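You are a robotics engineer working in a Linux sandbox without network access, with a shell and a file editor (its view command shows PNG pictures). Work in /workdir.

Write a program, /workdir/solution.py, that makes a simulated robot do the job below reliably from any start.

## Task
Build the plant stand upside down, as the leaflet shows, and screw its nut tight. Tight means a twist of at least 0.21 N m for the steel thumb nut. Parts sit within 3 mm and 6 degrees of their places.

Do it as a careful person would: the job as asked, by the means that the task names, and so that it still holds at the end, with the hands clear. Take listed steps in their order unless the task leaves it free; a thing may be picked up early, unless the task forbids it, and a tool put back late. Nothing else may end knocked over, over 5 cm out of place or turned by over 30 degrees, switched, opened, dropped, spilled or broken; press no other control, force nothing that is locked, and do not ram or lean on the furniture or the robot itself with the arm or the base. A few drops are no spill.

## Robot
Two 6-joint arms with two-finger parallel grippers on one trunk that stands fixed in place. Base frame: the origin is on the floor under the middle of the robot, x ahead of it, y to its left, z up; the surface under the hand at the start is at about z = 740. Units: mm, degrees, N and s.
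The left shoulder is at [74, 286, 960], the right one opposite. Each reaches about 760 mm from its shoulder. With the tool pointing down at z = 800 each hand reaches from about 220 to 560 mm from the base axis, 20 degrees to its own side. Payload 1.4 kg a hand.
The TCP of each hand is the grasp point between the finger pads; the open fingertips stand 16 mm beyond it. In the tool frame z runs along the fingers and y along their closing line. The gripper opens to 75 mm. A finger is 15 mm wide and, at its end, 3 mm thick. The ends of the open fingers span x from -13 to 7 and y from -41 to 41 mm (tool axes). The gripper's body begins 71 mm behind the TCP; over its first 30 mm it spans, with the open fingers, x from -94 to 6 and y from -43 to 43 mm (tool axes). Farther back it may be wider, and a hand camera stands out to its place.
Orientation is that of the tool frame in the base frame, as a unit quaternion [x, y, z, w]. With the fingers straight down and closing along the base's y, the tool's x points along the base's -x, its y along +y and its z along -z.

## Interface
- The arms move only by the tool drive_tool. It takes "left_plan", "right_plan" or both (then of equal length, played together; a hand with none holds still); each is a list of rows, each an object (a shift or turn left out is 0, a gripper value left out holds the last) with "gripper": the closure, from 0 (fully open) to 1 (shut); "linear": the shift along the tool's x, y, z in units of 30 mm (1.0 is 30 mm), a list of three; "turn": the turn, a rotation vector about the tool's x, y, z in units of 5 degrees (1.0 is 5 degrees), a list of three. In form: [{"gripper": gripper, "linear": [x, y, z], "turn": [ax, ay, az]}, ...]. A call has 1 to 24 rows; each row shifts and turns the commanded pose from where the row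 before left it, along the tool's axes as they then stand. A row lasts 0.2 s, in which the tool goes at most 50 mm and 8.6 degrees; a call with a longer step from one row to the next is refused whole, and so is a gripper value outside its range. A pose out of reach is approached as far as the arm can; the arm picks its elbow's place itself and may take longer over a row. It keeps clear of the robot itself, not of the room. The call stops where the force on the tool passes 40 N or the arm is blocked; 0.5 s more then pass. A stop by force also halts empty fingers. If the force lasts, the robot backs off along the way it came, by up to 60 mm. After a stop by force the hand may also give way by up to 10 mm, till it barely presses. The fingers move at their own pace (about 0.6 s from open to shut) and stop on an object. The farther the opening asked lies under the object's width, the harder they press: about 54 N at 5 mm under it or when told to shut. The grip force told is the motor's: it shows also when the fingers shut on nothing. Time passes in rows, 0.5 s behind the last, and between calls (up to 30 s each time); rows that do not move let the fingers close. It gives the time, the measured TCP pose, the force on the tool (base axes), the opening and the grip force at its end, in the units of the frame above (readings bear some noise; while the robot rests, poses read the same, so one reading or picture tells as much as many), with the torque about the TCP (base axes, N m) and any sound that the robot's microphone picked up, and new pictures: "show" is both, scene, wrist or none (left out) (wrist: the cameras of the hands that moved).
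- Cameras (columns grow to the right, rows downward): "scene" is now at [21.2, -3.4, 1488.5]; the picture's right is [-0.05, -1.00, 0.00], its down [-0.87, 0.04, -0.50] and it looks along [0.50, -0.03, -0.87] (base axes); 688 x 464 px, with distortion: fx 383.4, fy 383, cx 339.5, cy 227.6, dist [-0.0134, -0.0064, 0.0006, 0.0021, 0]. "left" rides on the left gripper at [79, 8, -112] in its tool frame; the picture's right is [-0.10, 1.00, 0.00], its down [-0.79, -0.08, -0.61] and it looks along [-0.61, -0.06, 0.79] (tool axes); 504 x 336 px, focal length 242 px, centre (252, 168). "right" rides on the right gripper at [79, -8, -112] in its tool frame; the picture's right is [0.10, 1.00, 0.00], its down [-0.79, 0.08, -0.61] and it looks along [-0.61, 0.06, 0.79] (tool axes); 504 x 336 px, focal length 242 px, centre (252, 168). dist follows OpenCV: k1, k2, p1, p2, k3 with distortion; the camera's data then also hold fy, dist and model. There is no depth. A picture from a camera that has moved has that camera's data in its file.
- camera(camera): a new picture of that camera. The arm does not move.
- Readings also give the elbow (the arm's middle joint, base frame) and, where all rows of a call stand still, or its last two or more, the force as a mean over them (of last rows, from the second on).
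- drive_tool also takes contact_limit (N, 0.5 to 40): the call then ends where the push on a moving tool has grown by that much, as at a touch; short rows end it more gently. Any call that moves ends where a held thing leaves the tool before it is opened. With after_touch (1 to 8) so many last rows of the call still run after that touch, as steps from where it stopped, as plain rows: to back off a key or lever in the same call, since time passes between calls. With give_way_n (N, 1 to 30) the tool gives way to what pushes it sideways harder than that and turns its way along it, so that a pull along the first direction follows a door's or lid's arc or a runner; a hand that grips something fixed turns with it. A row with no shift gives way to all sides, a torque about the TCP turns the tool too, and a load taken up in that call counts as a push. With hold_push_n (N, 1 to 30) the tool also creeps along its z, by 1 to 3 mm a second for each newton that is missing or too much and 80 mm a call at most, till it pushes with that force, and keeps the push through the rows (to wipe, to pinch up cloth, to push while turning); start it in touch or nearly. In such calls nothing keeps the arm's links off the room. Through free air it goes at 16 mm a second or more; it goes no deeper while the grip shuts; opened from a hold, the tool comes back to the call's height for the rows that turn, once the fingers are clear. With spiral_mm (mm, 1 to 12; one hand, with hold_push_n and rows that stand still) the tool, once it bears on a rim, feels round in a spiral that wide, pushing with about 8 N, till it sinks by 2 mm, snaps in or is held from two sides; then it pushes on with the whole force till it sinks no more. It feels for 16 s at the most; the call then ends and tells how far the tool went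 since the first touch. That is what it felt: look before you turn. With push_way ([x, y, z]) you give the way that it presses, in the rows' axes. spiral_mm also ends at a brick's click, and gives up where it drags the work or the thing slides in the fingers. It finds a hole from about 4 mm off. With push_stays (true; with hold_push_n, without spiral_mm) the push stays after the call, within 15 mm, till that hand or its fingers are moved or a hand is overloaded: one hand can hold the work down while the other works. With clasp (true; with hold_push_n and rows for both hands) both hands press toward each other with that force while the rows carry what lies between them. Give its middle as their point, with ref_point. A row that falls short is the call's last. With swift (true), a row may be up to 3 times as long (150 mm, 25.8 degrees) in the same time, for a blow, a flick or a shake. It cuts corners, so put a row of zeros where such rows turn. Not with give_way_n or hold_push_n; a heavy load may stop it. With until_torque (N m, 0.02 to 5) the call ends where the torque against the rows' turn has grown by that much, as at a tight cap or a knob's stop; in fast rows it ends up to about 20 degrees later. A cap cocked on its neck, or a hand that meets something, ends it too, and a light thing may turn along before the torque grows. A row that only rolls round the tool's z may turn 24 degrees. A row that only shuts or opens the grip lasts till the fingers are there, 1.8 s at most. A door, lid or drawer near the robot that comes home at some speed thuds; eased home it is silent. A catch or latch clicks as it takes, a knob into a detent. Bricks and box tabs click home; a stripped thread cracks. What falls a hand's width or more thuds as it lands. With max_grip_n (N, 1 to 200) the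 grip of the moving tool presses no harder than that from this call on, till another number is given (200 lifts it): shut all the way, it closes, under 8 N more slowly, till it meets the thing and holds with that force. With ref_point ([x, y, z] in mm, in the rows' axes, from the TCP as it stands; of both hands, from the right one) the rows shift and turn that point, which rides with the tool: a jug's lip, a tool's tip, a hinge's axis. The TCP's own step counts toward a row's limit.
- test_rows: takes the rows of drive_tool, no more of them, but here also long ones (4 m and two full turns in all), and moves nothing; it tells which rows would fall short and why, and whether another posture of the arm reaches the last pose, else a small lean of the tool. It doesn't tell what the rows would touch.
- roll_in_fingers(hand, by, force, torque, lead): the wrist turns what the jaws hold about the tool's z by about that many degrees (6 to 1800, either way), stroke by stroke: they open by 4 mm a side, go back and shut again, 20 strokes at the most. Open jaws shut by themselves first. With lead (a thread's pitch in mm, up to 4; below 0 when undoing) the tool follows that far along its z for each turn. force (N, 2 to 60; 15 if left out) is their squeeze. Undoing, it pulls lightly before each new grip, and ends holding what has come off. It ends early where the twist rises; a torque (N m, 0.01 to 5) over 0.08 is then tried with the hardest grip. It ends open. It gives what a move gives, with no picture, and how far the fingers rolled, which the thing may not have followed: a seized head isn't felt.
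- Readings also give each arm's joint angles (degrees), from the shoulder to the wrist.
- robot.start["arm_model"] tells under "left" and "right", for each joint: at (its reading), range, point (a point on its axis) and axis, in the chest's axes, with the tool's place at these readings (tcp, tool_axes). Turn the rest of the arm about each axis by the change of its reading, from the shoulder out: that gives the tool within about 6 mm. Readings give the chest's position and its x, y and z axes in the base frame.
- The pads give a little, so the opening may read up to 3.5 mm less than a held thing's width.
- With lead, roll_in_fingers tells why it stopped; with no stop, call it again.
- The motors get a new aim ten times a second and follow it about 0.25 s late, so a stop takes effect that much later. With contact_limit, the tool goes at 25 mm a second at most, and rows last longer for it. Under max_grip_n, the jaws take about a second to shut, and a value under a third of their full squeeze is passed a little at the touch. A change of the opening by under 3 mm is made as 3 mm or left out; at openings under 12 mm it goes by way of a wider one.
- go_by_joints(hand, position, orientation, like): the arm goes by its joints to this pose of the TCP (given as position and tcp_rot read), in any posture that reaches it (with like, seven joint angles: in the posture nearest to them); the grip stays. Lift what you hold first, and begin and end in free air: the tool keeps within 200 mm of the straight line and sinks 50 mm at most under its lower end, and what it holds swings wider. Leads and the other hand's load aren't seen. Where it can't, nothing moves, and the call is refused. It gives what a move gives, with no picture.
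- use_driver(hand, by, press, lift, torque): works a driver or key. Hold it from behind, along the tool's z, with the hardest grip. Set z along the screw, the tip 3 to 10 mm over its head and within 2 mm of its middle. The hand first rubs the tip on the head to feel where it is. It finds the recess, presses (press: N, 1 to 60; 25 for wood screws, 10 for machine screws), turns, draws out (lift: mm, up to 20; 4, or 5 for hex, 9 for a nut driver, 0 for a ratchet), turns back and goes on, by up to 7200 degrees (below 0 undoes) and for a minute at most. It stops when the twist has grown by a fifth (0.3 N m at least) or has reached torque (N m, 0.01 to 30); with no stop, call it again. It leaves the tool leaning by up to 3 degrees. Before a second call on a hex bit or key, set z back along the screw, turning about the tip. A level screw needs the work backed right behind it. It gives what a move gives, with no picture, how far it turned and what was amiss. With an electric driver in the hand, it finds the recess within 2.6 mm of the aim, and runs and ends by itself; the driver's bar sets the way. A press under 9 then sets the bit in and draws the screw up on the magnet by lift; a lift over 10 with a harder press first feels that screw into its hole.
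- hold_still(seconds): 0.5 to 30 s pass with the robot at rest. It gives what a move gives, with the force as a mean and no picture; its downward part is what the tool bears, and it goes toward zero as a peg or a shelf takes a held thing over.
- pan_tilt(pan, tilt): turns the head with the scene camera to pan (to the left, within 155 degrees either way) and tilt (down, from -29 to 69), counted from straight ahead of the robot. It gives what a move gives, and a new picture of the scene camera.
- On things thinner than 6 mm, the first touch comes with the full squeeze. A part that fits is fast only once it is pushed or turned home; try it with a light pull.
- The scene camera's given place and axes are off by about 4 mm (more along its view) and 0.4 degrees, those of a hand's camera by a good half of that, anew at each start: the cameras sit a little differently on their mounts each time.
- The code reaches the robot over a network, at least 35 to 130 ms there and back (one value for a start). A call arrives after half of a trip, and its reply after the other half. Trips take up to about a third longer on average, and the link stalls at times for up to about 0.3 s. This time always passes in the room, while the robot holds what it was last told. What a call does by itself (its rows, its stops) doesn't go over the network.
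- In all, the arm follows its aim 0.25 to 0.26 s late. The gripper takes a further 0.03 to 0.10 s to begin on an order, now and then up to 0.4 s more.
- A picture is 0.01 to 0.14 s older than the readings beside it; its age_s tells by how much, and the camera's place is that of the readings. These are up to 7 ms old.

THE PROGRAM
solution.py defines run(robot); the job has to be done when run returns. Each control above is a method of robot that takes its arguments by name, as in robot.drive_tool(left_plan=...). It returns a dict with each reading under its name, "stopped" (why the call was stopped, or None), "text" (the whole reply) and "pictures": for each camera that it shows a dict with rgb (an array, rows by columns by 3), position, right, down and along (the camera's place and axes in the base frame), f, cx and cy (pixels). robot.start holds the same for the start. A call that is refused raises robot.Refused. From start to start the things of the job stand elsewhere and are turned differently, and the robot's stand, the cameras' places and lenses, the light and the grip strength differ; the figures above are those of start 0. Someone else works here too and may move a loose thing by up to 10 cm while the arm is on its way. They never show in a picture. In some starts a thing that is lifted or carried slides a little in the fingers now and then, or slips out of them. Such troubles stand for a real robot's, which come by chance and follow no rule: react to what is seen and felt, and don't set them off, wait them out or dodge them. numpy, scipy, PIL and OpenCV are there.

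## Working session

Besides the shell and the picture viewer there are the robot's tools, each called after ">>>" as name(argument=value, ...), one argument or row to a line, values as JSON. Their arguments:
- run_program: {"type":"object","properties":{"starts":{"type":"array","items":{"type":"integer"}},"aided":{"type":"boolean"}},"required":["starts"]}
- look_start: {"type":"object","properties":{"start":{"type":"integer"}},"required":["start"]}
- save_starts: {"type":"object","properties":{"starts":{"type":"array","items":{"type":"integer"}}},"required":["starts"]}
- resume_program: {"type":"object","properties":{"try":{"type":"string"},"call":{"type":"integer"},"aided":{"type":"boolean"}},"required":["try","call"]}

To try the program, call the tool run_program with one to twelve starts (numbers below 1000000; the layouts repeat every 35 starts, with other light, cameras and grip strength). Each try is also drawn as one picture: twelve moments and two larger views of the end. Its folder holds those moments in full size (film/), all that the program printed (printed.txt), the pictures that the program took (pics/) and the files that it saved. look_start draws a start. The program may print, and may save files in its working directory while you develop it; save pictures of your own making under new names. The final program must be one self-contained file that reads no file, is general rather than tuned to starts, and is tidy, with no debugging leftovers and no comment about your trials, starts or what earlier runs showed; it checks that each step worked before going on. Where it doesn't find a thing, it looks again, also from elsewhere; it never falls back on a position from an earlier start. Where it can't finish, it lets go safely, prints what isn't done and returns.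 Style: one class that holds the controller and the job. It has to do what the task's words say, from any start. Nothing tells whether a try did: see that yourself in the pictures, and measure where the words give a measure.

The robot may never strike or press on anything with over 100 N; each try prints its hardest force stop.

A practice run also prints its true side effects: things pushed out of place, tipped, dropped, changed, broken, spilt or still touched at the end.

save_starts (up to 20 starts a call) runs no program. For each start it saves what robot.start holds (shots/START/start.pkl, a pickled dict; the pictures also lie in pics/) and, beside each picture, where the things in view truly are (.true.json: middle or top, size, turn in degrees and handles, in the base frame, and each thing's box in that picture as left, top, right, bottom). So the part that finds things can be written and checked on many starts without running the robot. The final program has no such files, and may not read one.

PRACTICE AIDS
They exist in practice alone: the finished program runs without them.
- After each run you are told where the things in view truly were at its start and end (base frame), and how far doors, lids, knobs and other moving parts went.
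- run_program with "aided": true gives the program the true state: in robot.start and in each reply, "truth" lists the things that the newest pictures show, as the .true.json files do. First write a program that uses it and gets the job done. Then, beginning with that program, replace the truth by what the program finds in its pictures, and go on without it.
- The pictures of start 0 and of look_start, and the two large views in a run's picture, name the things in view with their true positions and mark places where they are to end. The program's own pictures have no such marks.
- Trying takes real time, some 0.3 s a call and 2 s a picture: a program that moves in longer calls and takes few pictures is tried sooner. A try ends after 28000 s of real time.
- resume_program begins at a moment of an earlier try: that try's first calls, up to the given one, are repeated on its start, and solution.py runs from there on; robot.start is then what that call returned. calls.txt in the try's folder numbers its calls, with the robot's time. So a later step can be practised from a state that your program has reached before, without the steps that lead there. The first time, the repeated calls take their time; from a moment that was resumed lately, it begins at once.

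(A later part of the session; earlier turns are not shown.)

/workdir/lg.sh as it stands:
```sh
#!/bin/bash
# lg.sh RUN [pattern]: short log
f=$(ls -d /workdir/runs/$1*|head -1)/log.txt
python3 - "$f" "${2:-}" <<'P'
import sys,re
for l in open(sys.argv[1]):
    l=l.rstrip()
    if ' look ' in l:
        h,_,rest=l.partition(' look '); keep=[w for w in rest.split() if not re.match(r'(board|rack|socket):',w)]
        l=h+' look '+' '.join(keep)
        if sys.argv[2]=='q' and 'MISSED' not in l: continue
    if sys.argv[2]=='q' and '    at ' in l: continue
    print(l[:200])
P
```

```bash
cd /workdir; for s in 72 73 74 77; do echo "=== $s"; ./lg.sh 031_start$s q | grep -v "MARK\|nut at" | cut -c1-170; done
```

```text
=== 72
[0 0s] find top True [404.2 165.7 752.4] yaw -1 tilt 0 board:0.65/191/2 top:0.73/231/0
[3 6s] look scene leg1:0.64/78/1 leg2:0.48/78/0 WIDE-leg2:0.48/78/0 leg3:0.41/77/0 WIDE-leg3:0.41/77/0 leg4:0.44/76/0 WIDE-leg4:0.43/76/0 MISSED leg3
[3 6s] find top True [403.7 165.9 755. ] yaw -1 tilt 0 top:0.76/231/0
[3 6s] find cleat True [322.5 343.1 743.4] yaw 108 tilt 3 cleat:0.92/119/1
[3 6s] find pillar True [521.  400.9 752. ] yaw 18 tilt 0 pillar:0.80/144/0
[3 6s] find plate True [546.7 194.9 752.1] yaw 0 tilt 0 plate:0.86/61/0
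[3 6s] find nut True [420.2 407.7 752.1] yaw 0 tilt 0 nut:0.74/27/0
[5 12s] look left doubt 1.2 top:0.74/254/7 cleat:0.96/173/10 pillar:0.79/119/1 plate:0.85/83/0 nut:0.86/30/0 MISSED leg3
[19 43s] find cleat True [316.8 340.5 752.3] yaw 107 tilt 0 cleat:0.96/294/0
[21 47s] find top True [402.5 169.1 753.3] yaw -1 tilt 0 top:0.69/435/0
[21 47s] move stand [402.5 169.1 753.3] -1 -> [384.   17.2 752.4] 29
[21 47s] take top left lean 0 [ -0.  -0. 166.]
[28 57s]  took True gap 7.0 [ 0.   0.   1.6 -0.1  0.4 -0.3]
[37 68s]  stand at [384.   15.5 752.8] 30
[37 68s] take cleat left lean 30 [ 5.   0.  21.4]
[45 79s]  took True gap 43.4 [ 0.2  0.  -0.4 -0.  -0.3 -0. ]
[58 107s] enter cleat True
[66 114s] cleat seated at [ 0.3 -0.3  0.2]
[70 126s] find pillar True [517.9 403.4 753.5] yaw 18 tilt 0 pillar:0.86/316/0
[70 126s] take pillar left lean 35 [ -4.8   0.  102.6]
[76 136s]  took True gap 47.6 [ 0.6  0.  -0.1  0.  -0.2  0. ]
[88 160s] enter pillar True
[102 178s] pillar seated at [0.9 0.1 0.1]
[102 178s] take leg1 right lean 30 [27.  0. 28.]
[109 190s]  took True gap 13.3 [ 1.1 -0.   0.1 -0.   0.  -0. ]
[128 225s] enter leg1 True
[138 236s] leg1 seated at [-0.5 -0.2 -0. ]
[138 236s] take leg2 right lean 30 [27.  0. 28.]
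[145 246s]  took True gap 13.3 [-1.3  0.  -0.4 -0.   0.1 -0. ]
[166 290s] enter leg2 True
[175 300s] leg2 seated at [-0.3 -0.7 -1. ]
[179 313s] find top True [382.   16.3 752.7] yaw 31 tilt 0 top:0.59/268/0 cleat:0.84/162/1 pillar:0.76/178/4 leg1:0.76/60/16 leg2:0.63/194/20
[179 313s] move stand [382.   16.3 752.7] 31 -> [381.8  16.  752.8] 90
[179 313s] take top left lean 20 [  0.9   3.3 167.4]
[186 324s]  took True gap 7.0 [-0.   0.   0.3 -0.1  0.1  0.1]
[195 336s]  stand at [381.1  12.8 753.1] 90
[195 336s] take leg3 right lean 22 [23.3  0.  39. ]
[203 346s]  took True gap 13.3 [-0.3 -0.  -0.3  0.  -0.1  0. ]
[246 418s] enter leg3 False
[256 436s] enter leg3 True
[264 445s] leg3 seated at [-0.6 -0.3 -0.9]
[268 458s] find top True [381.2  13.1 752.4] yaw 90 tilt 0 top:0.56/285/0 cleat:0.85/162/1 pillar:0.80/160/3 leg1:0.86/44/4 leg2:0.83/181/4 leg3:0.89/60/1
[268 458s] move stand [381.2  13.1 752.4] 90 -> [381.4  13.8 752.8] 179
[268 458s] take top left lean 20 [  3.    1.7 167.4]
[276 472s]  took True gap 7.0 [ 0.5 -0.   1.5  0.1  0.3  0.2]
[285 485s]  stand at [381.8  11.3 752.7] 179
[285 485s] take leg4 right lean 22 [23.3  0.  39. ]
[293 495s]  took True gap 13.3 [ 0.8  0.   0.5 -0.  -0.1 -0. ]
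[305 517s] enter leg4 True
[313 525s] leg4 seated at [-0.3  0.  -1.3]
[316 534s] find plate True [544.5 197.3 752.3] yaw -0 tilt 0 plate:0.94/160/0
[316 534s] take plate left lean 15 [-2.5  0.7 21.3]
[326 544s]  took True gap 19.5 [-0.7 -0.   1.  -0.1 -0.3  0.2]
[344 574s] enter plate True
[353 583s] plate seated at [-0.5  0.9 -0. ]
[357 593s] find nut True [419.  410.4 751.9] yaw -6 tilt 1 nut:0.66/60/0
[357 593s] take nut left lean 15 [-2.6  0.  20.8]
[360 597s] look left doubt 0.4 nut:0.14/74/2 WIDE-nut:0.14/74/1 MISSED nut
[360 597s]  took False gap 55.9
[362 600s] look scene top:0.58/143/1 cleat:0.89/53/0 pillar:0.76/54/0 leg1:0.84/30/1 leg2:0.75/71/1 leg3:0.85/71/0 leg4:0.86/44/1 plate:0.89/80/0 nut:0.15/26/3 MISSED nut
[362 600s] find nut True [473.6 350.4 752.5] yaw -3 tilt 0 nut:0.84/27/0
[365 605s] find nut True [473.2 350.1 752.7] yaw -1 tilt 0 nut:0.77/61/0
[365 605s] take nut left lean 15 [-1.8  1.8 20.8]
[372 614s]  took True gap 28.9 [-0.  -0.  -0.   0.  -0.2  0.1]
[388 638s] SLID nut right [ -2.6  -0.2   2.4   1.5 -14.   -0.3]
[388 638s] enter nut False
[392 649s] SLID nut left [ 1.2  0.1 -2.1 -1.9 13.6  0.2]
[398 659s] enter nut True
[404 664s] nut seated at [-0.   0.1  0.1]
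   [406] drive_tool: left hand out of reach, approached as far as the arm can: row 1 (row 1: the arm can't take that pose from this posture; short by 0.0 mm and 4.0 degre
[425 702s] stroke [-0.09, -0.02, 0.02, 0.02] push 1.5 idle 0.05
[440 726s] stroke [0.02, -0.02, 0.0, 0.01] push 1.5 idle 0.05
[444 733s] look left doubt 0.4 top:0.43/29/7 cleat:0.34/49/4 WIDE-cleat:0.80/46/7 pillar:0.27/101/5 WIDE-pillar:0.42/222/9 leg1:0.59/213/56 WIDE-leg1:0.69/208/6 leg2:0.71
[455 749s] stroke [0.0, 0.01, 0.01, -0.02] push 1.5 idle 0.05
[459 756s] look left doubt 0.4 top:0.36/41/4 WIDE-top:0.52/40/1 cleat:0.83/88/5 pillar:0.40/107/33 WIDE-pillar:0.45/217/7 leg1:0.70/224/1 leg2:0.68/188/34 WIDE-leg2:0.70/
[460 756s] look right doubt 0.3 pillar:0.69/82/1 leg1:0.77/125/12 leg2:0.33/114/7 WIDE-leg2:0.84/125/4 leg3:0.76/16/2 leg4:0.87/103/2 plate:0.74/48/0 nut:0.72/26/1 MISSED
[470 772s] stroke [-0.02, 0.02, 0.03, -0.04] push 1.5 idle 0.05
[485 795s] stroke [0.0, -0.01, 0.03, 0.05] push 1.5 idle 0.05
[500 818s] stroke [0.02, 0.0, -0.01, 0.02] push 1.5 idle 0.06
[515 841s] stroke [-0.05, -0.02, 0.0, 0.0] push 1.5 idle 0.05
[530 864s] stroke [-0.01, 0.0, -0.07, 0.01] push 1.5 idle 0.05
[545 888s] stroke [-0.02, 0.03, -0.02, 0.02] push 1.5 idle 0.05
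[560 911s] stroke [-0.04, -0.05, -0.02, 0.03] push 1.5 idle 0.05
   [562] drive_tool: left hand out of reach, approached as far as the arm can: row 1 (row 1: the arm can't take that pose from this posture; short by 0.0 mm and 3.0 degre
[564 919s] look left doubt 0.6 top:0.42/35/8 cleat:0.57/89/2 pillar:0.26/112/5 WIDE-pillar:0.56/143/11 leg1:0.25/243/28 WIDE-leg1:0.78/244/3 leg2:0.56/195/19 leg3:0.64/28
[565 919s] look right doubt 0.3 pillar:0.73/55/18 leg1:0.85/88/11 leg2:0.79/133/8 leg4:0.81/127/20 plate:0.65/43/1 nut:0.72/20/5 MISSED top,rack
[575 934s] stroke [-0.04, -0.01, -0.01, -0.01] push 1.5 idle 0.05
[579 941s] look left doubt 0.5 top:0.13/49/1 WIDE-top:0.21/44/1 cleat:0.22/89/7 WIDE-cleat:0.43/93/7 pillar:0.22/105/2 WIDE-pillar:0.22/105/1 leg1:0.31/233/14 WIDE-leg1:0
[580 941s] look right doubt 0.3 pillar:0.15/50/2 WIDE-pillar:0.57/50/10 leg1:0.18/72/0 WIDE-leg1:0.30/72/2 leg2:0.71/129/38 WIDE-leg2:0.73/126/12 leg4:0.83/112/20 plate:0
[590 957s] stroke [-0.01, -0.02, 0.03, 0.05] push 1.5 idle 0.05
[594 965s] look left doubt 0.4 top:0.15/74/1 WIDE-top:0.48/44/5 cleat:0.41/113/10 WIDE-cleat:0.45/95/10 pillar:0.39/148/2 WIDE-pillar:0.43/232/6 leg1:0.76/228/42 WIDE-leg
[595 965s] look right doubt 0.3 pillar:0.68/54/12 leg1:0.74/44/8 leg2:0.70/106/25 WIDE-leg2:0.75/108/2 leg3:0.92/14/4 leg4:0.81/134/9 plate:0.51/53/2 WIDE-plate:0.76/56/2
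[611 987s] stroke [-0.04, -0.02, -0.04, 0.01, 0.02, -0.01, 0.01, -0.01, 0.01, 0.02] push 8.0 idle 0.05
[615 994s] look left doubt 0.4 top:0.14/69/11 WIDE-top:0.55/36/3 cleat:0.70/100/5 pillar:0.20/106/0 WIDE-pillar:0.34/128/10 leg1:0.20/185/3 WIDE-leg1:0.56/231/13 leg2:0.2
[632 1016s] stroke [-0.04, -0.14, 0.0, 0.02, 0.0, -0.02, 0.06, 0.14, 0.16, 0.22] push 8.0 idle 0.05
   [634] drive_tool: left hand out of reach, approached as far as the arm can: row 1 (row 1: the arm can't take that pose from this posture; short by 0.0 mm and 3.0 degre
[636 1023s] look left doubt 0.4 top:0.47/39/7 cleat:0.81/89/5 pillar:0.63/89/23 leg1:0.79/226/17 leg2:0.57/171/4 leg3:0.91/67/1 leg4:0.69/180/10 plate:0.72/138/5 nut:0.28
[649 1038s] stroke [0.29, 0.3, 0.32, 0.25, 0.38, 0.44] push 8.5 idle 0.05
[652 1041s] look left doubt 0.4 top:0.27/86/9 WIDE-top:0.31/81/2 cleat:0.29/33/0 pillar:0.31/97/4 WIDE-pillar:0.32/113/2 leg1:0.15/163/1 WIDE-leg1:0.25/154/13 leg2:0.23/2
[653 1041s] look right doubt 0.3 pillar:0.23/53/4 WIDE-pillar:0.30/44/2 leg1:0.06/30/1 leg2:0.35/115/5 WIDE-leg2:0.35/130/2 leg3:0.23/52/1 WIDE-leg3:0.27/46/4 leg4:0.34/1
[657 1052s] look scene top:0.46/145/74 WIDE-top:0.49/143/3 cleat:0.23/56/0 WIDE-cleat:0.32/54/7 pillar:0.26/40/0 WIDE-pillar:0.37/79/9 leg1:0.29/51/1 WIDE-leg1:0.39/56/12
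[657 1052s] END ['cleat', 'pillar', 'leg1', 'leg2', 'leg3', 'leg4', 'plate', 'nut']
=== 73
[0 0s] find top True [307.9  -9.7 752.5] yaw 109 tilt 0 board:0.79/150/1 top:0.73/217/0
[3 8s] find top True [309.3 -11.  753.9] yaw 109 tilt 1 top:0.73/218/0
[3 8s] find cleat True [235.2 194.9 752.5] yaw 6 tilt 0 cleat:0.81/100/1
[3 8s] find pillar True [425.7 373.1 752.3] yaw 71 tilt 0 pillar:0.75/130/0
[3 8s] find plate True [522.2  18.9 752.3] yaw 3 tilt 0 plate:0.93/56/0
[3 8s] find nut True [269.3 339.5 752.5] yaw 5 tilt 0 nut:0.73/25/0
[19 44s] find cleat True [236.1 196.6 753.6] yaw 6 tilt 0 cleat:0.97/271/0
[22 54s] find top True [310.1  -9.6 752.8] yaw 109 tilt 0 top:0.71/423/0
[22 54s] move stand [310.1  -9.6 752.8] 109 -> [310.3  -9.5 753.3] 64
[22 54s] take top right lean 10 [  0.    1.7 167. ]
[29 63s]  took True gap 6.7 [ 0.8 -0.   0.9  0.2  0.1  0. ]
[38 74s]  stand at [311.7  -9.6 752.5] 64
[38 74s] take cleat left lean 30 [ 5.   0.  21.4]
[45 84s]  took True gap 43.5 [ 0.4 -0.  -0.2 -0.   0.1  0. ]
[59 116s] enter cleat True
[66 122s] cleat seated at [0.3 0.3 0.4]
[70 134s] find pillar True [426.5 375.3 752.8] yaw 72 tilt 0 pillar:0.83/416/0
[70 134s] take pillar left lean 35 [  0.    4.8 102.6]
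[76 145s]  took True gap 47.4 [-0.  -0.   0.3  0.   0.  -0. ]
[80 152s] SLID pillar left [ 4.8  0.   5.8  0.3 -1.6 -0. ]
[86 164s] enter pillar True
[99 182s] pillar seated at [0.2 0.4 0.4]
[99 182s] take leg1 right lean 18 [23.9  0.  38.9]
[108 193s]  took True gap 13.1 [-0.7 -0.   0.8 -0.  -0.3  0. ]
[115 210s] TRAVEL FAILED left [216.1  -0.  954.4]
[115 210s] TRAVEL FAILED left [237.9  -5.9 929.1]
[123 228s] enter leg1 True
[132 238s] leg1 seated at [-1.4  0.4 -0.2]
[132 238s] take leg2 right lean 18 [23.9  0.  38.9]
[139 248s]  took True gap 13.1 [-0.7 -0.   0.1  0.  -0.2  0. ]
[148 266s] SLID leg2 right [-0.1 -0.1  3.4  0.2  0.9  0.4]
   [150] drive_tool: right hand out of reach, approached as far as the arm can: row 7 (row 7: the arm would meet the other arm; short by 3.0 mm and 0.0 degrees)
   [151] drive_tool: right hand out of reach, approached as far as the arm can: row 1 (row 1: the arm would meet the other arm; short by 7.0 mm and 2.0 degrees)
   [152] drive_tool: right hand out of reach, approached as far as the arm can: row 1 (row 1: the arm would meet the other arm; short by 4.0 mm and 2.0 degrees)
   [153] drive_tool: right hand out of reach, approached as far as the arm can: row 1 (row 1: the arm would meet the other arm; short by 7.0 mm and 2.0 degrees)
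   [154] drive_tool: right hand out of reach, approached as far as the arm can: row 1 (row 1: the arm would meet the other arm; short by 7.0 mm and 3.0 degrees)
   [157] drive_tool: right hand out of reach, approached as far as the arm can: row 1 (row 1: the arm would meet the other arm; short by 3.0 mm and 2.0 degrees)
   [158] drive_tool: right hand out of reach, approached as far as the arm can: row 1 (row 1: the arm would meet the other arm; short by 7.0 mm and 2.0 degrees)
   [159] drive_tool: right hand out of reach, approached as far as the arm can: row 1 (row 1: the arm would meet the other arm; short by 4.0 mm and 2.0 degrees)
   [160] drive_tool: right hand out of reach, approached as far as the arm can: row 1 (row 1: the arm would meet the other arm; short by 7.0 mm and 2.0 degrees)
   [161] drive_tool: right hand out of reach, approached as far as the arm can: row 1 (row 1: the arm would meet the other arm; short by 7.0 mm and 3.0 degrees)
   [164] drive_tool: right hand out of reach, approached as far as the arm can: row 1 (row 1: the arm would meet the other arm; short by 4.0 mm and 2.0 degrees)
   [165] drive_tool: right hand out of reach, approached as far as the arm can: row 1 (row 1: the arm would meet the other arm; short by 7.0 mm and 2.0 degrees)
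   [166] drive_tool: right hand out of reach, approached as far as the arm can: row 1 (row 1: the arm would meet the other arm; short by 4.0 mm and 2.0 degrees)
   [167] drive_tool: right hand out of reach, approached as far as the arm can: row 1 (row 1: the arm would meet the other arm; short by 7.0 mm and 2.0 degrees)
   [168] drive_tool: right hand out of reach, approached as far as the arm can: row 1 (row 1: the arm would meet the other arm; short by 7.0 mm and 3.0 degrees)
   [171] drive_tool: right hand out of reach, approached as far as the arm can: row 1 (row 1: the arm would meet the other arm; short by 4.0 mm and 2.0 degrees)
   [172] drive_tool: right hand out of reach, approached as far as the arm can: row 1 (row 1: the arm would meet the other arm; short by 7.0 mm and 2.0 degrees)
   [173] drive_tool: right hand out of reach, approached as far as the arm can: row 1 (row 1: the arm would meet the other arm; short by 4.0 mm and 2.0 degrees)
   [174] drive_tool: right hand out of reach, approached as far as the arm can: row 1 (row 1: the arm would meet the other arm; short by 8.0 mm and 2.0 degrees)
   [175] drive_tool: right hand out of reach, approached as far as the arm can: row 1 (row 1: the arm would meet the other arm; short by 7.0 mm and 3.0 degrees)
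   [178] drive_tool: right hand out of reach, approached as far as the arm can: row 1 (row 1: the arm would meet the other arm; short by 4.0 mm and 2.0 degrees)
   [179] drive_tool: right hand out of reach, approached as far as the arm can: row 1 (row 1: the arm would meet the other arm; short by 8.0 mm and 2.0 degrees)
   [180] drive_tool: right hand out of reach, approached as far as the arm can: row 1 (row 1: the arm would meet the other arm; short by 4.0 mm and 2.0 degrees)
   [181] drive_tool: right hand out of reach, approached as far as the arm can: row 1 (row 1: the arm would meet the other arm; short by 7.0 mm and 2.0 degrees)
[181 295s] enter leg2 False
   [187] drive_tool: right hand out of reach, approached as far as the arm can: row 4 (row 4: the arm would meet the other arm; short by 6.0 mm and 0.0 degrees)
[188 302s] SLID leg2 right [ 1.1 -0.3 -1.8  0.2  0.   0.5]
   [190] drive_tool: right hand out of reach, approached as far as the arm can: row 1 (row 1: the arm would meet the other arm; short by 5.0 mm and 1.0 degrees)
[190 304s] enter leg2 False
[197 311s] SLID leg2 right [ 0.9 -0.2 -1.6  0.2  0.1  0.4]
   [199] drive_tool: right hand out of reach, approached as far as the arm can: row 1 (row 1: the arm would meet the other arm; short by 4.0 mm and 1.0 degrees)
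[199 313s] enter leg2 False
[203 320s] SLID leg2 right [ 0.4 -0.4 -3.7  1.1 -3.2  1. ]
   [216] drive_tool: right hand out of reach, approached as far as the arm can: row 6 (row 6: the arm would meet the other arm; short by 4.0 mm and 0.0 degrees)
   [217] drive_tool: right hand out of reach, approached as far as the arm can: row 1 (row 1: the arm would meet the other arm; short by 10.0 mm and 2.0 degrees)
   [218] drive_tool: right hand out of reach, approached as far as the arm can: row 1 (row 1: the arm would meet the other arm; short by 5.0 mm and 1.0 degrees)
   [219] drive_tool: right hand out of reach, approached as far as the arm can: row 1 (row 1: the arm would meet the other arm; short by 10.0 mm and 2.0 degrees)
   [220] drive_tool: right hand out of reach, approached as far as the arm can: row 1 (row 1: the arm would meet the other arm; short by 6.0 mm and 1.0 degrees)
   [223] drive_tool: right hand out of reach, approached as far as the arm can: row 1 (row 1: the arm would meet the other arm; short by 4.0 mm and 1.0 degrees)
   [224] drive_tool: right hand out of reach, approached as far as the arm can: row 1 (row 1: the arm would meet the other arm; short by 10.0 mm and 1.0 degrees)
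   [225] drive_tool: right hand out of reach, approached as far as the arm can: row 1 (row 1: the arm would meet the other arm; short by 5.0 mm and 1.0 degrees)
   [226] drive_tool: right hand out of reach, approached as far as the arm can: row 1 (row 1: the arm would meet the other arm; short by 10.0 mm and 1.0 degrees)
   [227] drive_tool: right hand out of reach, approached as far as the arm can: row 1 (row 1: the arm would meet the other arm; short by 4.0 mm and 1.0 degrees)
   [230] drive_tool: right hand out of reach, approached as far as the arm can: row 1 (row 1: the arm would meet the other arm; short by 6.0 mm and 1.0 degrees)
   [231] drive_tool: right hand out of reach, approached as far as the arm can: row 1 (row 1: the arm would meet the other arm; short by 11.0 mm and 1.0 degrees)
   [232] drive_tool: right hand out of reach, approached as far as the arm can: row 1 (row 1: the arm would meet the other arm; short by 6.0 mm and 1.0 degrees)
   [233] drive_tool: right hand out of reach, approached as far as the arm can: row 1 (row 1: the arm would meet the other arm; short by 11.0 mm and 1.0 degrees)
   [234] drive_tool: right hand out of reach, approached as far as the arm can: row 1 (row 1: the arm would meet the other arm; short by 6.0 mm and 1.0 degrees)
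   [237] drive_tool: right hand out of reach, approached as far as the arm can: row 1 (row 1: the arm would meet the other arm; short by 7.0 mm and 1.0 degrees)
   [238] drive_tool: right hand out of reach, approached as far as the arm can: row 1 (row 1: the arm would meet the other arm; short by 11.0 mm and 2.0 degrees)
   [239] drive_tool: right hand out of reach, approached as far as the arm can: row 1 (row 1: the arm would meet the other arm; short by 6.0 mm and 1.0 degrees)
   [240] drive_tool: right hand out of reach, approached as far as the arm can: row 1 (row 1: the arm would meet the other arm; short by 11.0 mm and 1.0 degrees)
[240 361s] enter leg2 False
   [241] drive_tool: right hand out of reach, approached as far as the arm can: row 1 (row 1: the arm would meet the other arm; short by 8.0 mm and 0.0 degrees)
   [242] drive_tool: right hand out of reach, approached as far as the arm can: row 1 (row 1: the arm would meet the other arm; short by 13.0 mm and 1.0 degrees)
[242 363s] TRAVEL FAILED right [353.2 -28.8 968.9]
   [248] drive_tool: right hand out of reach, approached as far as the arm can: row 3 (row 3: the arm would meet the other arm; short by 5.0 mm and 0.0 degrees)
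[249 375s] SLID leg2 right [ 3.1 -0.4 -0.1  0.3  5.6  0.2]
   [251] drive_tool: right hand out of reach, approached as far as the arm can: row 1 (row 1: the arm would meet the other arm; short by 5.0 mm and 1.0 degrees)
[251 378s] enter leg2 False
[258 385s] SLID leg2 right [ 2.9 -0.5  0.1  0.3  5.   0.4]
   [260] drive_tool: right hand out of reach, approached as far as the arm can: row 6 (row 6: the arm would meet the other arm; short by 3.0 mm and 0.0 degrees)
[260 388s] enter leg2 False
Traceback (most recent call last):
  File "solution.py", line 2114, in run
    try: MAIN(b)
         ~~~~^^^
  File "solution.py", line 2118, in MAIN
    def MAIN(b): b.build()
                 ~~~~~~~^^
  File "solution.py", line 1937, in build
    self.add(name)
    ~~~~~~~~^^^^^^
  File "solution.py", line 1926, in add
    raise RuntimeError(f'the {name} is not fitted')
RuntimeError: the leg2 is not fitted
[261 389s] END ['cleat', 'pillar', 'leg1']
=== 74
[0 0s] find top True [429.2  85.6 751.7] yaw 90 tilt 0 board:0.81/145/3 top:0.74/209/0
[3 6s] find top True [429.   85.8 752.7] yaw 90 tilt 0 top:0.75/210/0
[3 6s] find cleat True [268.5 273.6 751.7] yaw 0 tilt 0 cleat:0.79/94/1
[3 6s] find pillar True [413.6 365.4 767.3] yaw -173 tilt 86 pillar:0.78/125/0
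[3 6s] find plate True [537.9 271.4 751.6] yaw -1 tilt 0 plate:0.88/48/0
[3 6s] find nut True [401.9 503.2 738.3] yaw -0 tilt 0 nut:0.92/20/0
   [17] drive_tool: right hand out of reach, approached as far as the arm can: row 16 (row 16: joint 4 at its end (1 is at the shoulder); short by 8.0 mm and 4.0 degrees)
[17 38s] TRAVEL FAILED right [ 264.2 -476.7 1010. ]
[19 40s] find cleat True [271.1 272.7 752. ] yaw 0 tilt 0 cleat:0.99/198/0
[19 40s] take cleat left lean 25 [58.2  0.  21.3]
[30 53s]  took True gap 43.3 [ 0.8  0.   2.1  0.   0.4 -0. ]
[42 76s] enter cleat True
[49 83s] cleat seated at [ 0.  -0.1  0.2]
[54 94s] find pillar True [416.  364.4 770.7] yaw -169 tilt 86 pillar:0.85/310/0
[56 97s] find pillar True [416.3 364.4 770.5] yaw -171 tilt 86 pillar:0.84/283/0
[58 101s] find pillar True [416.4 364.4 770.4] yaw -171 tilt 86 pillar:0.84/284/0
[60 104s] find pillar True [416.3 364.4 770.4] yaw -171 tilt 86 pillar:0.85/283/0
[62 108s] find pillar True [416.4 364.2 770.4] yaw -171 tilt 86 pillar:0.83/285/0
[64 112s] find pillar True [416.6 364.4 770.3] yaw -171 tilt 86 pillar:0.84/287/0
Traceback (most recent call last):
  File "solution.py", line 2114, in run
    try: MAIN(b)
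         ~~~~^^^
  File "solution.py", line 2118, in MAIN
    def MAIN(b): b.build()
                 ~~~~~~~^^
  File "solution.py", line 1937, in build
    self.add(name)
    ~~~~~~~~^^^^^^
  File "solution.py", line 1926, in add
    raise RuntimeError(f'the {name} is not fitted')
RuntimeError: the pillar is not fitted
[64 112s] END ['cleat']
=== 77
[0 0s] find top True [519.2 -15.4 752.1] yaw 91 tilt 0 board:0.58/150/0 top:0.77/186/1
[3 8s] find top True [520.6 -14.  755.2] yaw 91 tilt 1 top:0.79/229/0
[3 8s] find cleat True [344.2 109.8 752.3] yaw 85 tilt 0 cleat:0.91/119/0
[3 8s] find pillar True [366.5 339.5 752.2] yaw 37 tilt 0 pillar:0.82/137/0
[3 8s] find plate True [529.4 136.  752.1] yaw 1 tilt 0 plate:0.85/61/0
[3 8s] find nut True [345.  244.7 752.2] yaw 1 tilt 0 nut:0.88/29/0
[20 48s] find cleat True [345.6 109.3 752.9] yaw 85 tilt 0 cleat:0.94/296/0
[23 59s] find top True [522.5 -15.  753. ] yaw 91 tilt 0 top:0.72/448/0
[23 59s] move stand [522.5 -15.  753. ] 91 -> [423.1 -47.4 752.6] 76
[23 59s] take top right lean 40 [ -4.5   4.5 166.8]
[30 67s]  took True gap 7.0 [-1.1 -0.  -1.3  0.  -0.2 -0.2]
[39 77s]  stand at [422.2 -45.  752.8] 76
[39 77s] take cleat left lean 30 [ 5.   0.  21.4]
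[46 86s]  took True gap 43.4 [ 0.   0.   0.4 -0.   0.   0. ]
[60 115s] enter cleat True
[67 121s] cleat seated at [-0.3 -0.5  0.4]
[71 133s] find pillar True [368.  335.6 752.9] yaw 36 tilt 0 pillar:0.84/368/0
[71 133s] take pillar left lean 45 [ -3.5   3.5 101.7]
[77 142s]  took True gap 50.4 [ 0.9  0.  -0.4 -0.   0.  -0. ]
[118 210s] enter pillar False
[130 234s] enter pillar True
[143 251s] pillar seated at [ 0.1 -0.1  0.4]
[143 251s] take leg1 right lean 26 [22.6  0.  29. ]
[152 263s]  took True gap 13.2 [ 1.1 -0.   0.8 -0.   0.2  0. ]
[164 287s] enter leg1 True
[174 297s] leg1 seated at [-0.7 -0.6  0.3]
[174 297s] take leg2 right lean 26 [22.6  0.  29. ]
[185 311s]  took True gap 13.4 [-0.4 -0.   1.   0.  -0.1  0. ]
[210 353s] enter leg2 True
[219 362s] leg2 seated at [-0.4 -0.5 -1.2]
[223 373s] find top True [422.2 -44.2 752.9] yaw 76 tilt 0 top:0.65/285/0 cleat:0.83/165/2 pillar:0.76/245/3 leg1:0.87/77/6 leg2:0.78/12/1
[223 373s] move stand [422.2 -44.2 752.9] 76 -> [422.4 -43.9 752.9] 16
[223 373s] take top right lean 20 [ -3.    1.7 167.4]
[230 384s]  took True gap 6.8 [-0.7  0.  -0.7 -0.  -0.2 -0.2]
[239 395s]  stand at [423.1 -42.6 752.9] 16
[239 395s] take leg3 right lean 22 [23.3  0.  39. ]
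[245 404s]  took True gap 13.2 [-0.4  0.  -0.2 -0.  -0.1  0. ]
[250 416s] TRAVEL FAILED left [366.5 -53.6 898.9]
[256 430s] enter leg3 True
[265 439s] leg3 seated at [-0.6 -1.9 -0.8]
[270 452s] find top True [422.7 -42.3 753.1] yaw 16 tilt 0 top:0.65/223/0 cleat:0.90/143/0 pillar:0.89/179/2 leg1:0.86/69/1 leg2:0.81/85/3 leg3:0.98/16/1
[270 452s] move stand [422.7 -42.3 753.1] 16 -> [422.3 -42.5 753.2] -74
[270 452s] take top right lean 20 [ -1.7  -3.  167.4]
[277 464s]  took True gap 6.8 [-1.5  0.  -1.  -0.  -0.1 -0.2]
[286 476s]  stand at [423.3 -40.9 752.9] -74
[286 476s] take leg4 right lean 18 [19.9  0.  36.3]
[293 486s]  took True gap 13.4 [ 0.7 -0.   1.   0.   0.   0. ]
[302 506s] SLID leg4 right [-0.3 -0.4 -0.9 -0.7 -2.2  0.3]
[304 509s] enter leg4 True
[313 519s] leg4 seated at [-0.5 -0.  -0. ]
[317 531s] find plate True [530.8 136.  751.6] yaw 1 tilt 1 plate:0.84/150/0
[317 531s] take plate left lean 30 [-5.   0.  21.4]
[324 540s]  took True gap 19.6 [-0.6  0.  -0.7 -0.2  0.  -0.1]
[363 600s] enter plate True
[372 609s] plate seated at [-0.5 -0.6  0.1]
[376 618s] find nut True [346.8 243.3 752.8] yaw 0 tilt 0 nut:0.78/61/1
[376 618s] take nut left lean 30 [-1.3 -4.8 20.9]
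[383 628s]  took True gap 28.4 [-1.1  0.  -0.2  0.  -0.1 -0.1]
[393 646s] enter nut True
[399 650s] nut seated at [ 0.4 -0.1  0.3]
[420 687s] stroke [-0.05, -0.03, -0.03, -0.01] push 1.5 idle 0.05
[424 694s] look right doubt 0.5 top:0.58/66/0 cleat:0.14/80/2 WIDE-cleat:0.22/88/10 pillar:0.85/101/2 leg1:0.86/175/2 leg2:0.92/38/1 leg3:0.64/141/18 leg4:0.79/213/14 pla
[425 694s] look left doubt 0.3 pillar:0.70/71/2 leg1:0.82/93/0 leg2:0.79/143/2 leg4:0.72/135/20 plate:0.66/59/0 nut:0.68/40/1 MISSED cleat
[431 706s] stroke [0.02, 0.02, 0.03, 0.02] push 1.5 idle 0.07
[435 712s] look right doubt 0.5 top:0.59/64/0 cleat:0.13/80/1 WIDE-cleat:0.15/79/2 pillar:0.86/108/2 leg1:0.86/174/2 leg2:0.91/37/1 leg3:0.65/140/5 leg4:0.78/214/7 plate:
[436 712s] look left doubt 0.3 pillar:0.71/73/0 leg1:0.83/95/0 leg2:0.82/143/1 leg4:0.73/135/13 plate:0.66/55/0 nut:0.69/39/1 MISSED cleat
[442 724s] stroke [0.0, -0.02, 0.02, 0.02] push 1.5 idle 0.07
[453 743s] stroke [0.0, -0.01, 0.0, -0.03] push 1.5 idle 0.07
[465 762s] stroke [0.0, 0.0, 0.0, 0.02] push 1.5 idle 0.07
[476 781s] stroke [-0.06, 0.01, -0.01, -0.03] push 1.5 idle 0.07
[490 802s] stroke [0.06, -0.03, -0.01, -0.05] push 1.5 idle 0.07
[502 821s] stroke [-0.02, 0.01, -0.02, 0.01] push 1.5 idle 0.07
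[506 828s] look right doubt 0.4 top:0.59/63/0 cleat:0.18/87/11 WIDE-cleat:0.20/87/2 pillar:0.86/106/2 leg1:0.77/212/8 leg2:0.55/147/9 leg3:0.89/30/1 leg4:0.84/155/6 plate
[507 828s] look left doubt 0.3 pillar:0.72/74/4 leg1:0.71/136/6 leg3:0.79/144/2 leg4:0.80/95/10 plate:0.65/56/0 nut:0.65/36/1 MISSED cleat
[514 841s] stroke [0.0, 0.02, 0.02, -0.03] push 1.5 idle 0.07
[518 847s] look right doubt 0.4 top:0.62/63/0 cleat:0.17/88/7 WIDE-cleat:0.17/93/3 pillar:0.85/108/1 leg1:0.80/212/5 leg2:0.64/147/14 leg3:0.92/33/1 leg4:0.87/156/3 plate
[519 847s] look left doubt 0.3 pillar:0.71/74/2 leg1:0.70/136/7 leg3:0.79/144/0 leg4:0.79/95/3 plate:0.62/56/0 nut:0.61/38/2 MISSED cleat
[529 862s] stroke [0.0, -0.05, -0.01, -0.04] push 1.5 idle 0.07
[540 881s] stroke [0.02, 0.0, -0.01, 0.01] push 1.5 idle 0.07
[551 899s] stroke [-0.04, -0.01, -0.03, -0.04] push 1.5 idle 0.07
[568 924s] stroke [-0.16, -0.07, -0.04, -0.03, -0.05, -0.02, -0.01, 0.02, 0.01, -0.01] push 8.0 idle 0.07
[588 951s] stroke [-0.05, -0.08, -0.06, -0.03, 0.01, 0.06, 0.11, 0.22, 0.22, 0.25, 0.33, 0.35] push 8.0 idle 0.07
[599 966s] stroke [0.33, 0.34, 0.37] push 8.0 idle 0.07
[608 983s] END ['cleat', 'pillar', 'leg1', 'leg2', 'leg3', 'leg4', 'plate', 'nut']
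```

View /workdir/runs/031_start72/film.png

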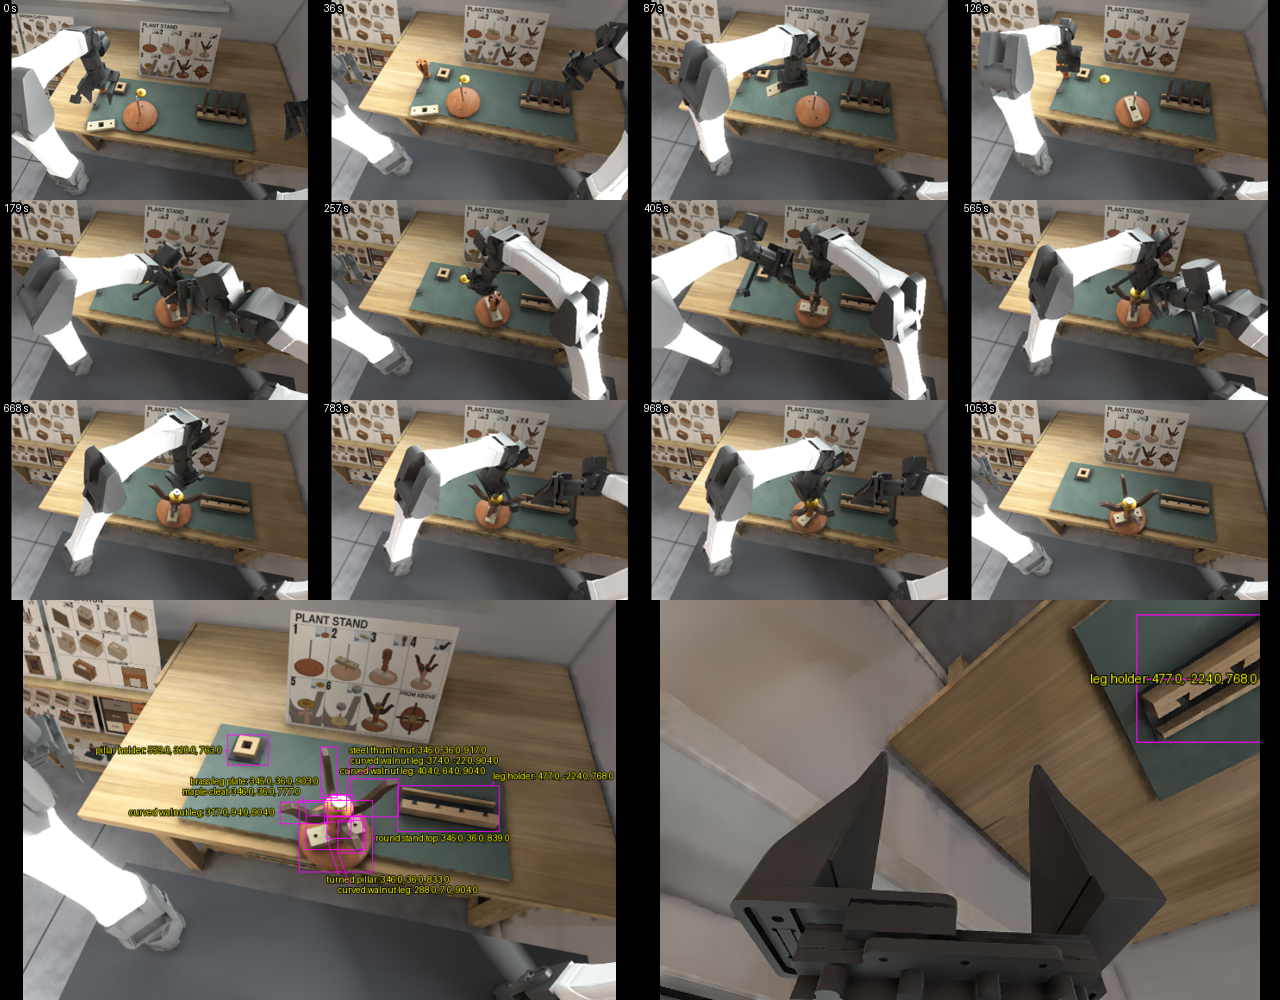

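```bash
cd /workdir
grep -n "nut at\|out of reach" runs/031_start72/log.txt | cut -c1-200
```

```text
317:   [406] drive_tool: left hand out of reach, approached as far as the arm can: row 1 (row 1: the arm can't take that pose from this posture; short by 0.0 mm and 4.0 degrees)
323:[427 705s] nut at [-0.4  0.   7.5] top [381.5  10.7 752.7] 179.4051843343023
327:[442 728s] nut at [-0.4 -0.1  7.1] top [380.6  11.7 752.7] 178.73654633584158
331:[457 751s] nut at [ 0.1 -3.3  6.4] top [377.9  10.7 752.7] 176.9058074003917
335:[472 774s] nut at [ 0.2 -3.2  6. ] top [375.6  11.1 752.7] 174.94748877956465
339:[487 798s] nut at [ 0.3 -2.8  5.5] top [375.3  14.1 752.5] 174.13057568736804
343:[502 821s] nut at [ 0.3 -2.8  5.1] top [374.7  14.9 752.5] 173.58365746364868
347:[517 844s] nut at [ 0.4 -2.6  4.7] top [372.1  16.8 752.6] 171.18311720004652
351:[532 867s] nut at [ 0.4 -2.7  3.8] top [369.3  16.7 752.6] 169.1478466882072
355:[547 890s] nut at [ 0.3 -3.   3.1] top [366.4  15.8 752.6] 167.33418374874597
359:   [562] drive_tool: left hand out of reach, approached as far as the arm can: row 1 (row 1: the arm can't take that pose from this posture; short by 0.0 mm and 3.0 degrees)
360:[562 914s] nut at [ 0.2 -3.   2.8] top [362.8  16.7 752.6] 165.05773756882817
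364:[577 937s] nut at [ 4.5 -2.8  1.8] top [362.3  16.  752.5] 161.88506549771327
368:[592 960s] nut at [ 4.6 -2.7  1.7] top [359.4  20.5 752.5] 156.18077056035207
372:[613 990s] nut at [10.1 -0.5  0.5] top [360.2  25.  752.5] 150.16642295117336
376:   [634] drive_tool: left hand out of reach, approached as far as the arm can: row 1 (row 1: the arm can't take that pose from this posture; short by 0.0 mm and 3.0 degrees)
377:[634 1018s] nut at [ 8.8 -0.7 -0.2] top [352.2  28.6 752.5] 151.5366662951379
381:[651 1041s] nut at [ 8.5 -0.6 -0.3] top [348.2  28.3 752.4] 147.64079102351002
```

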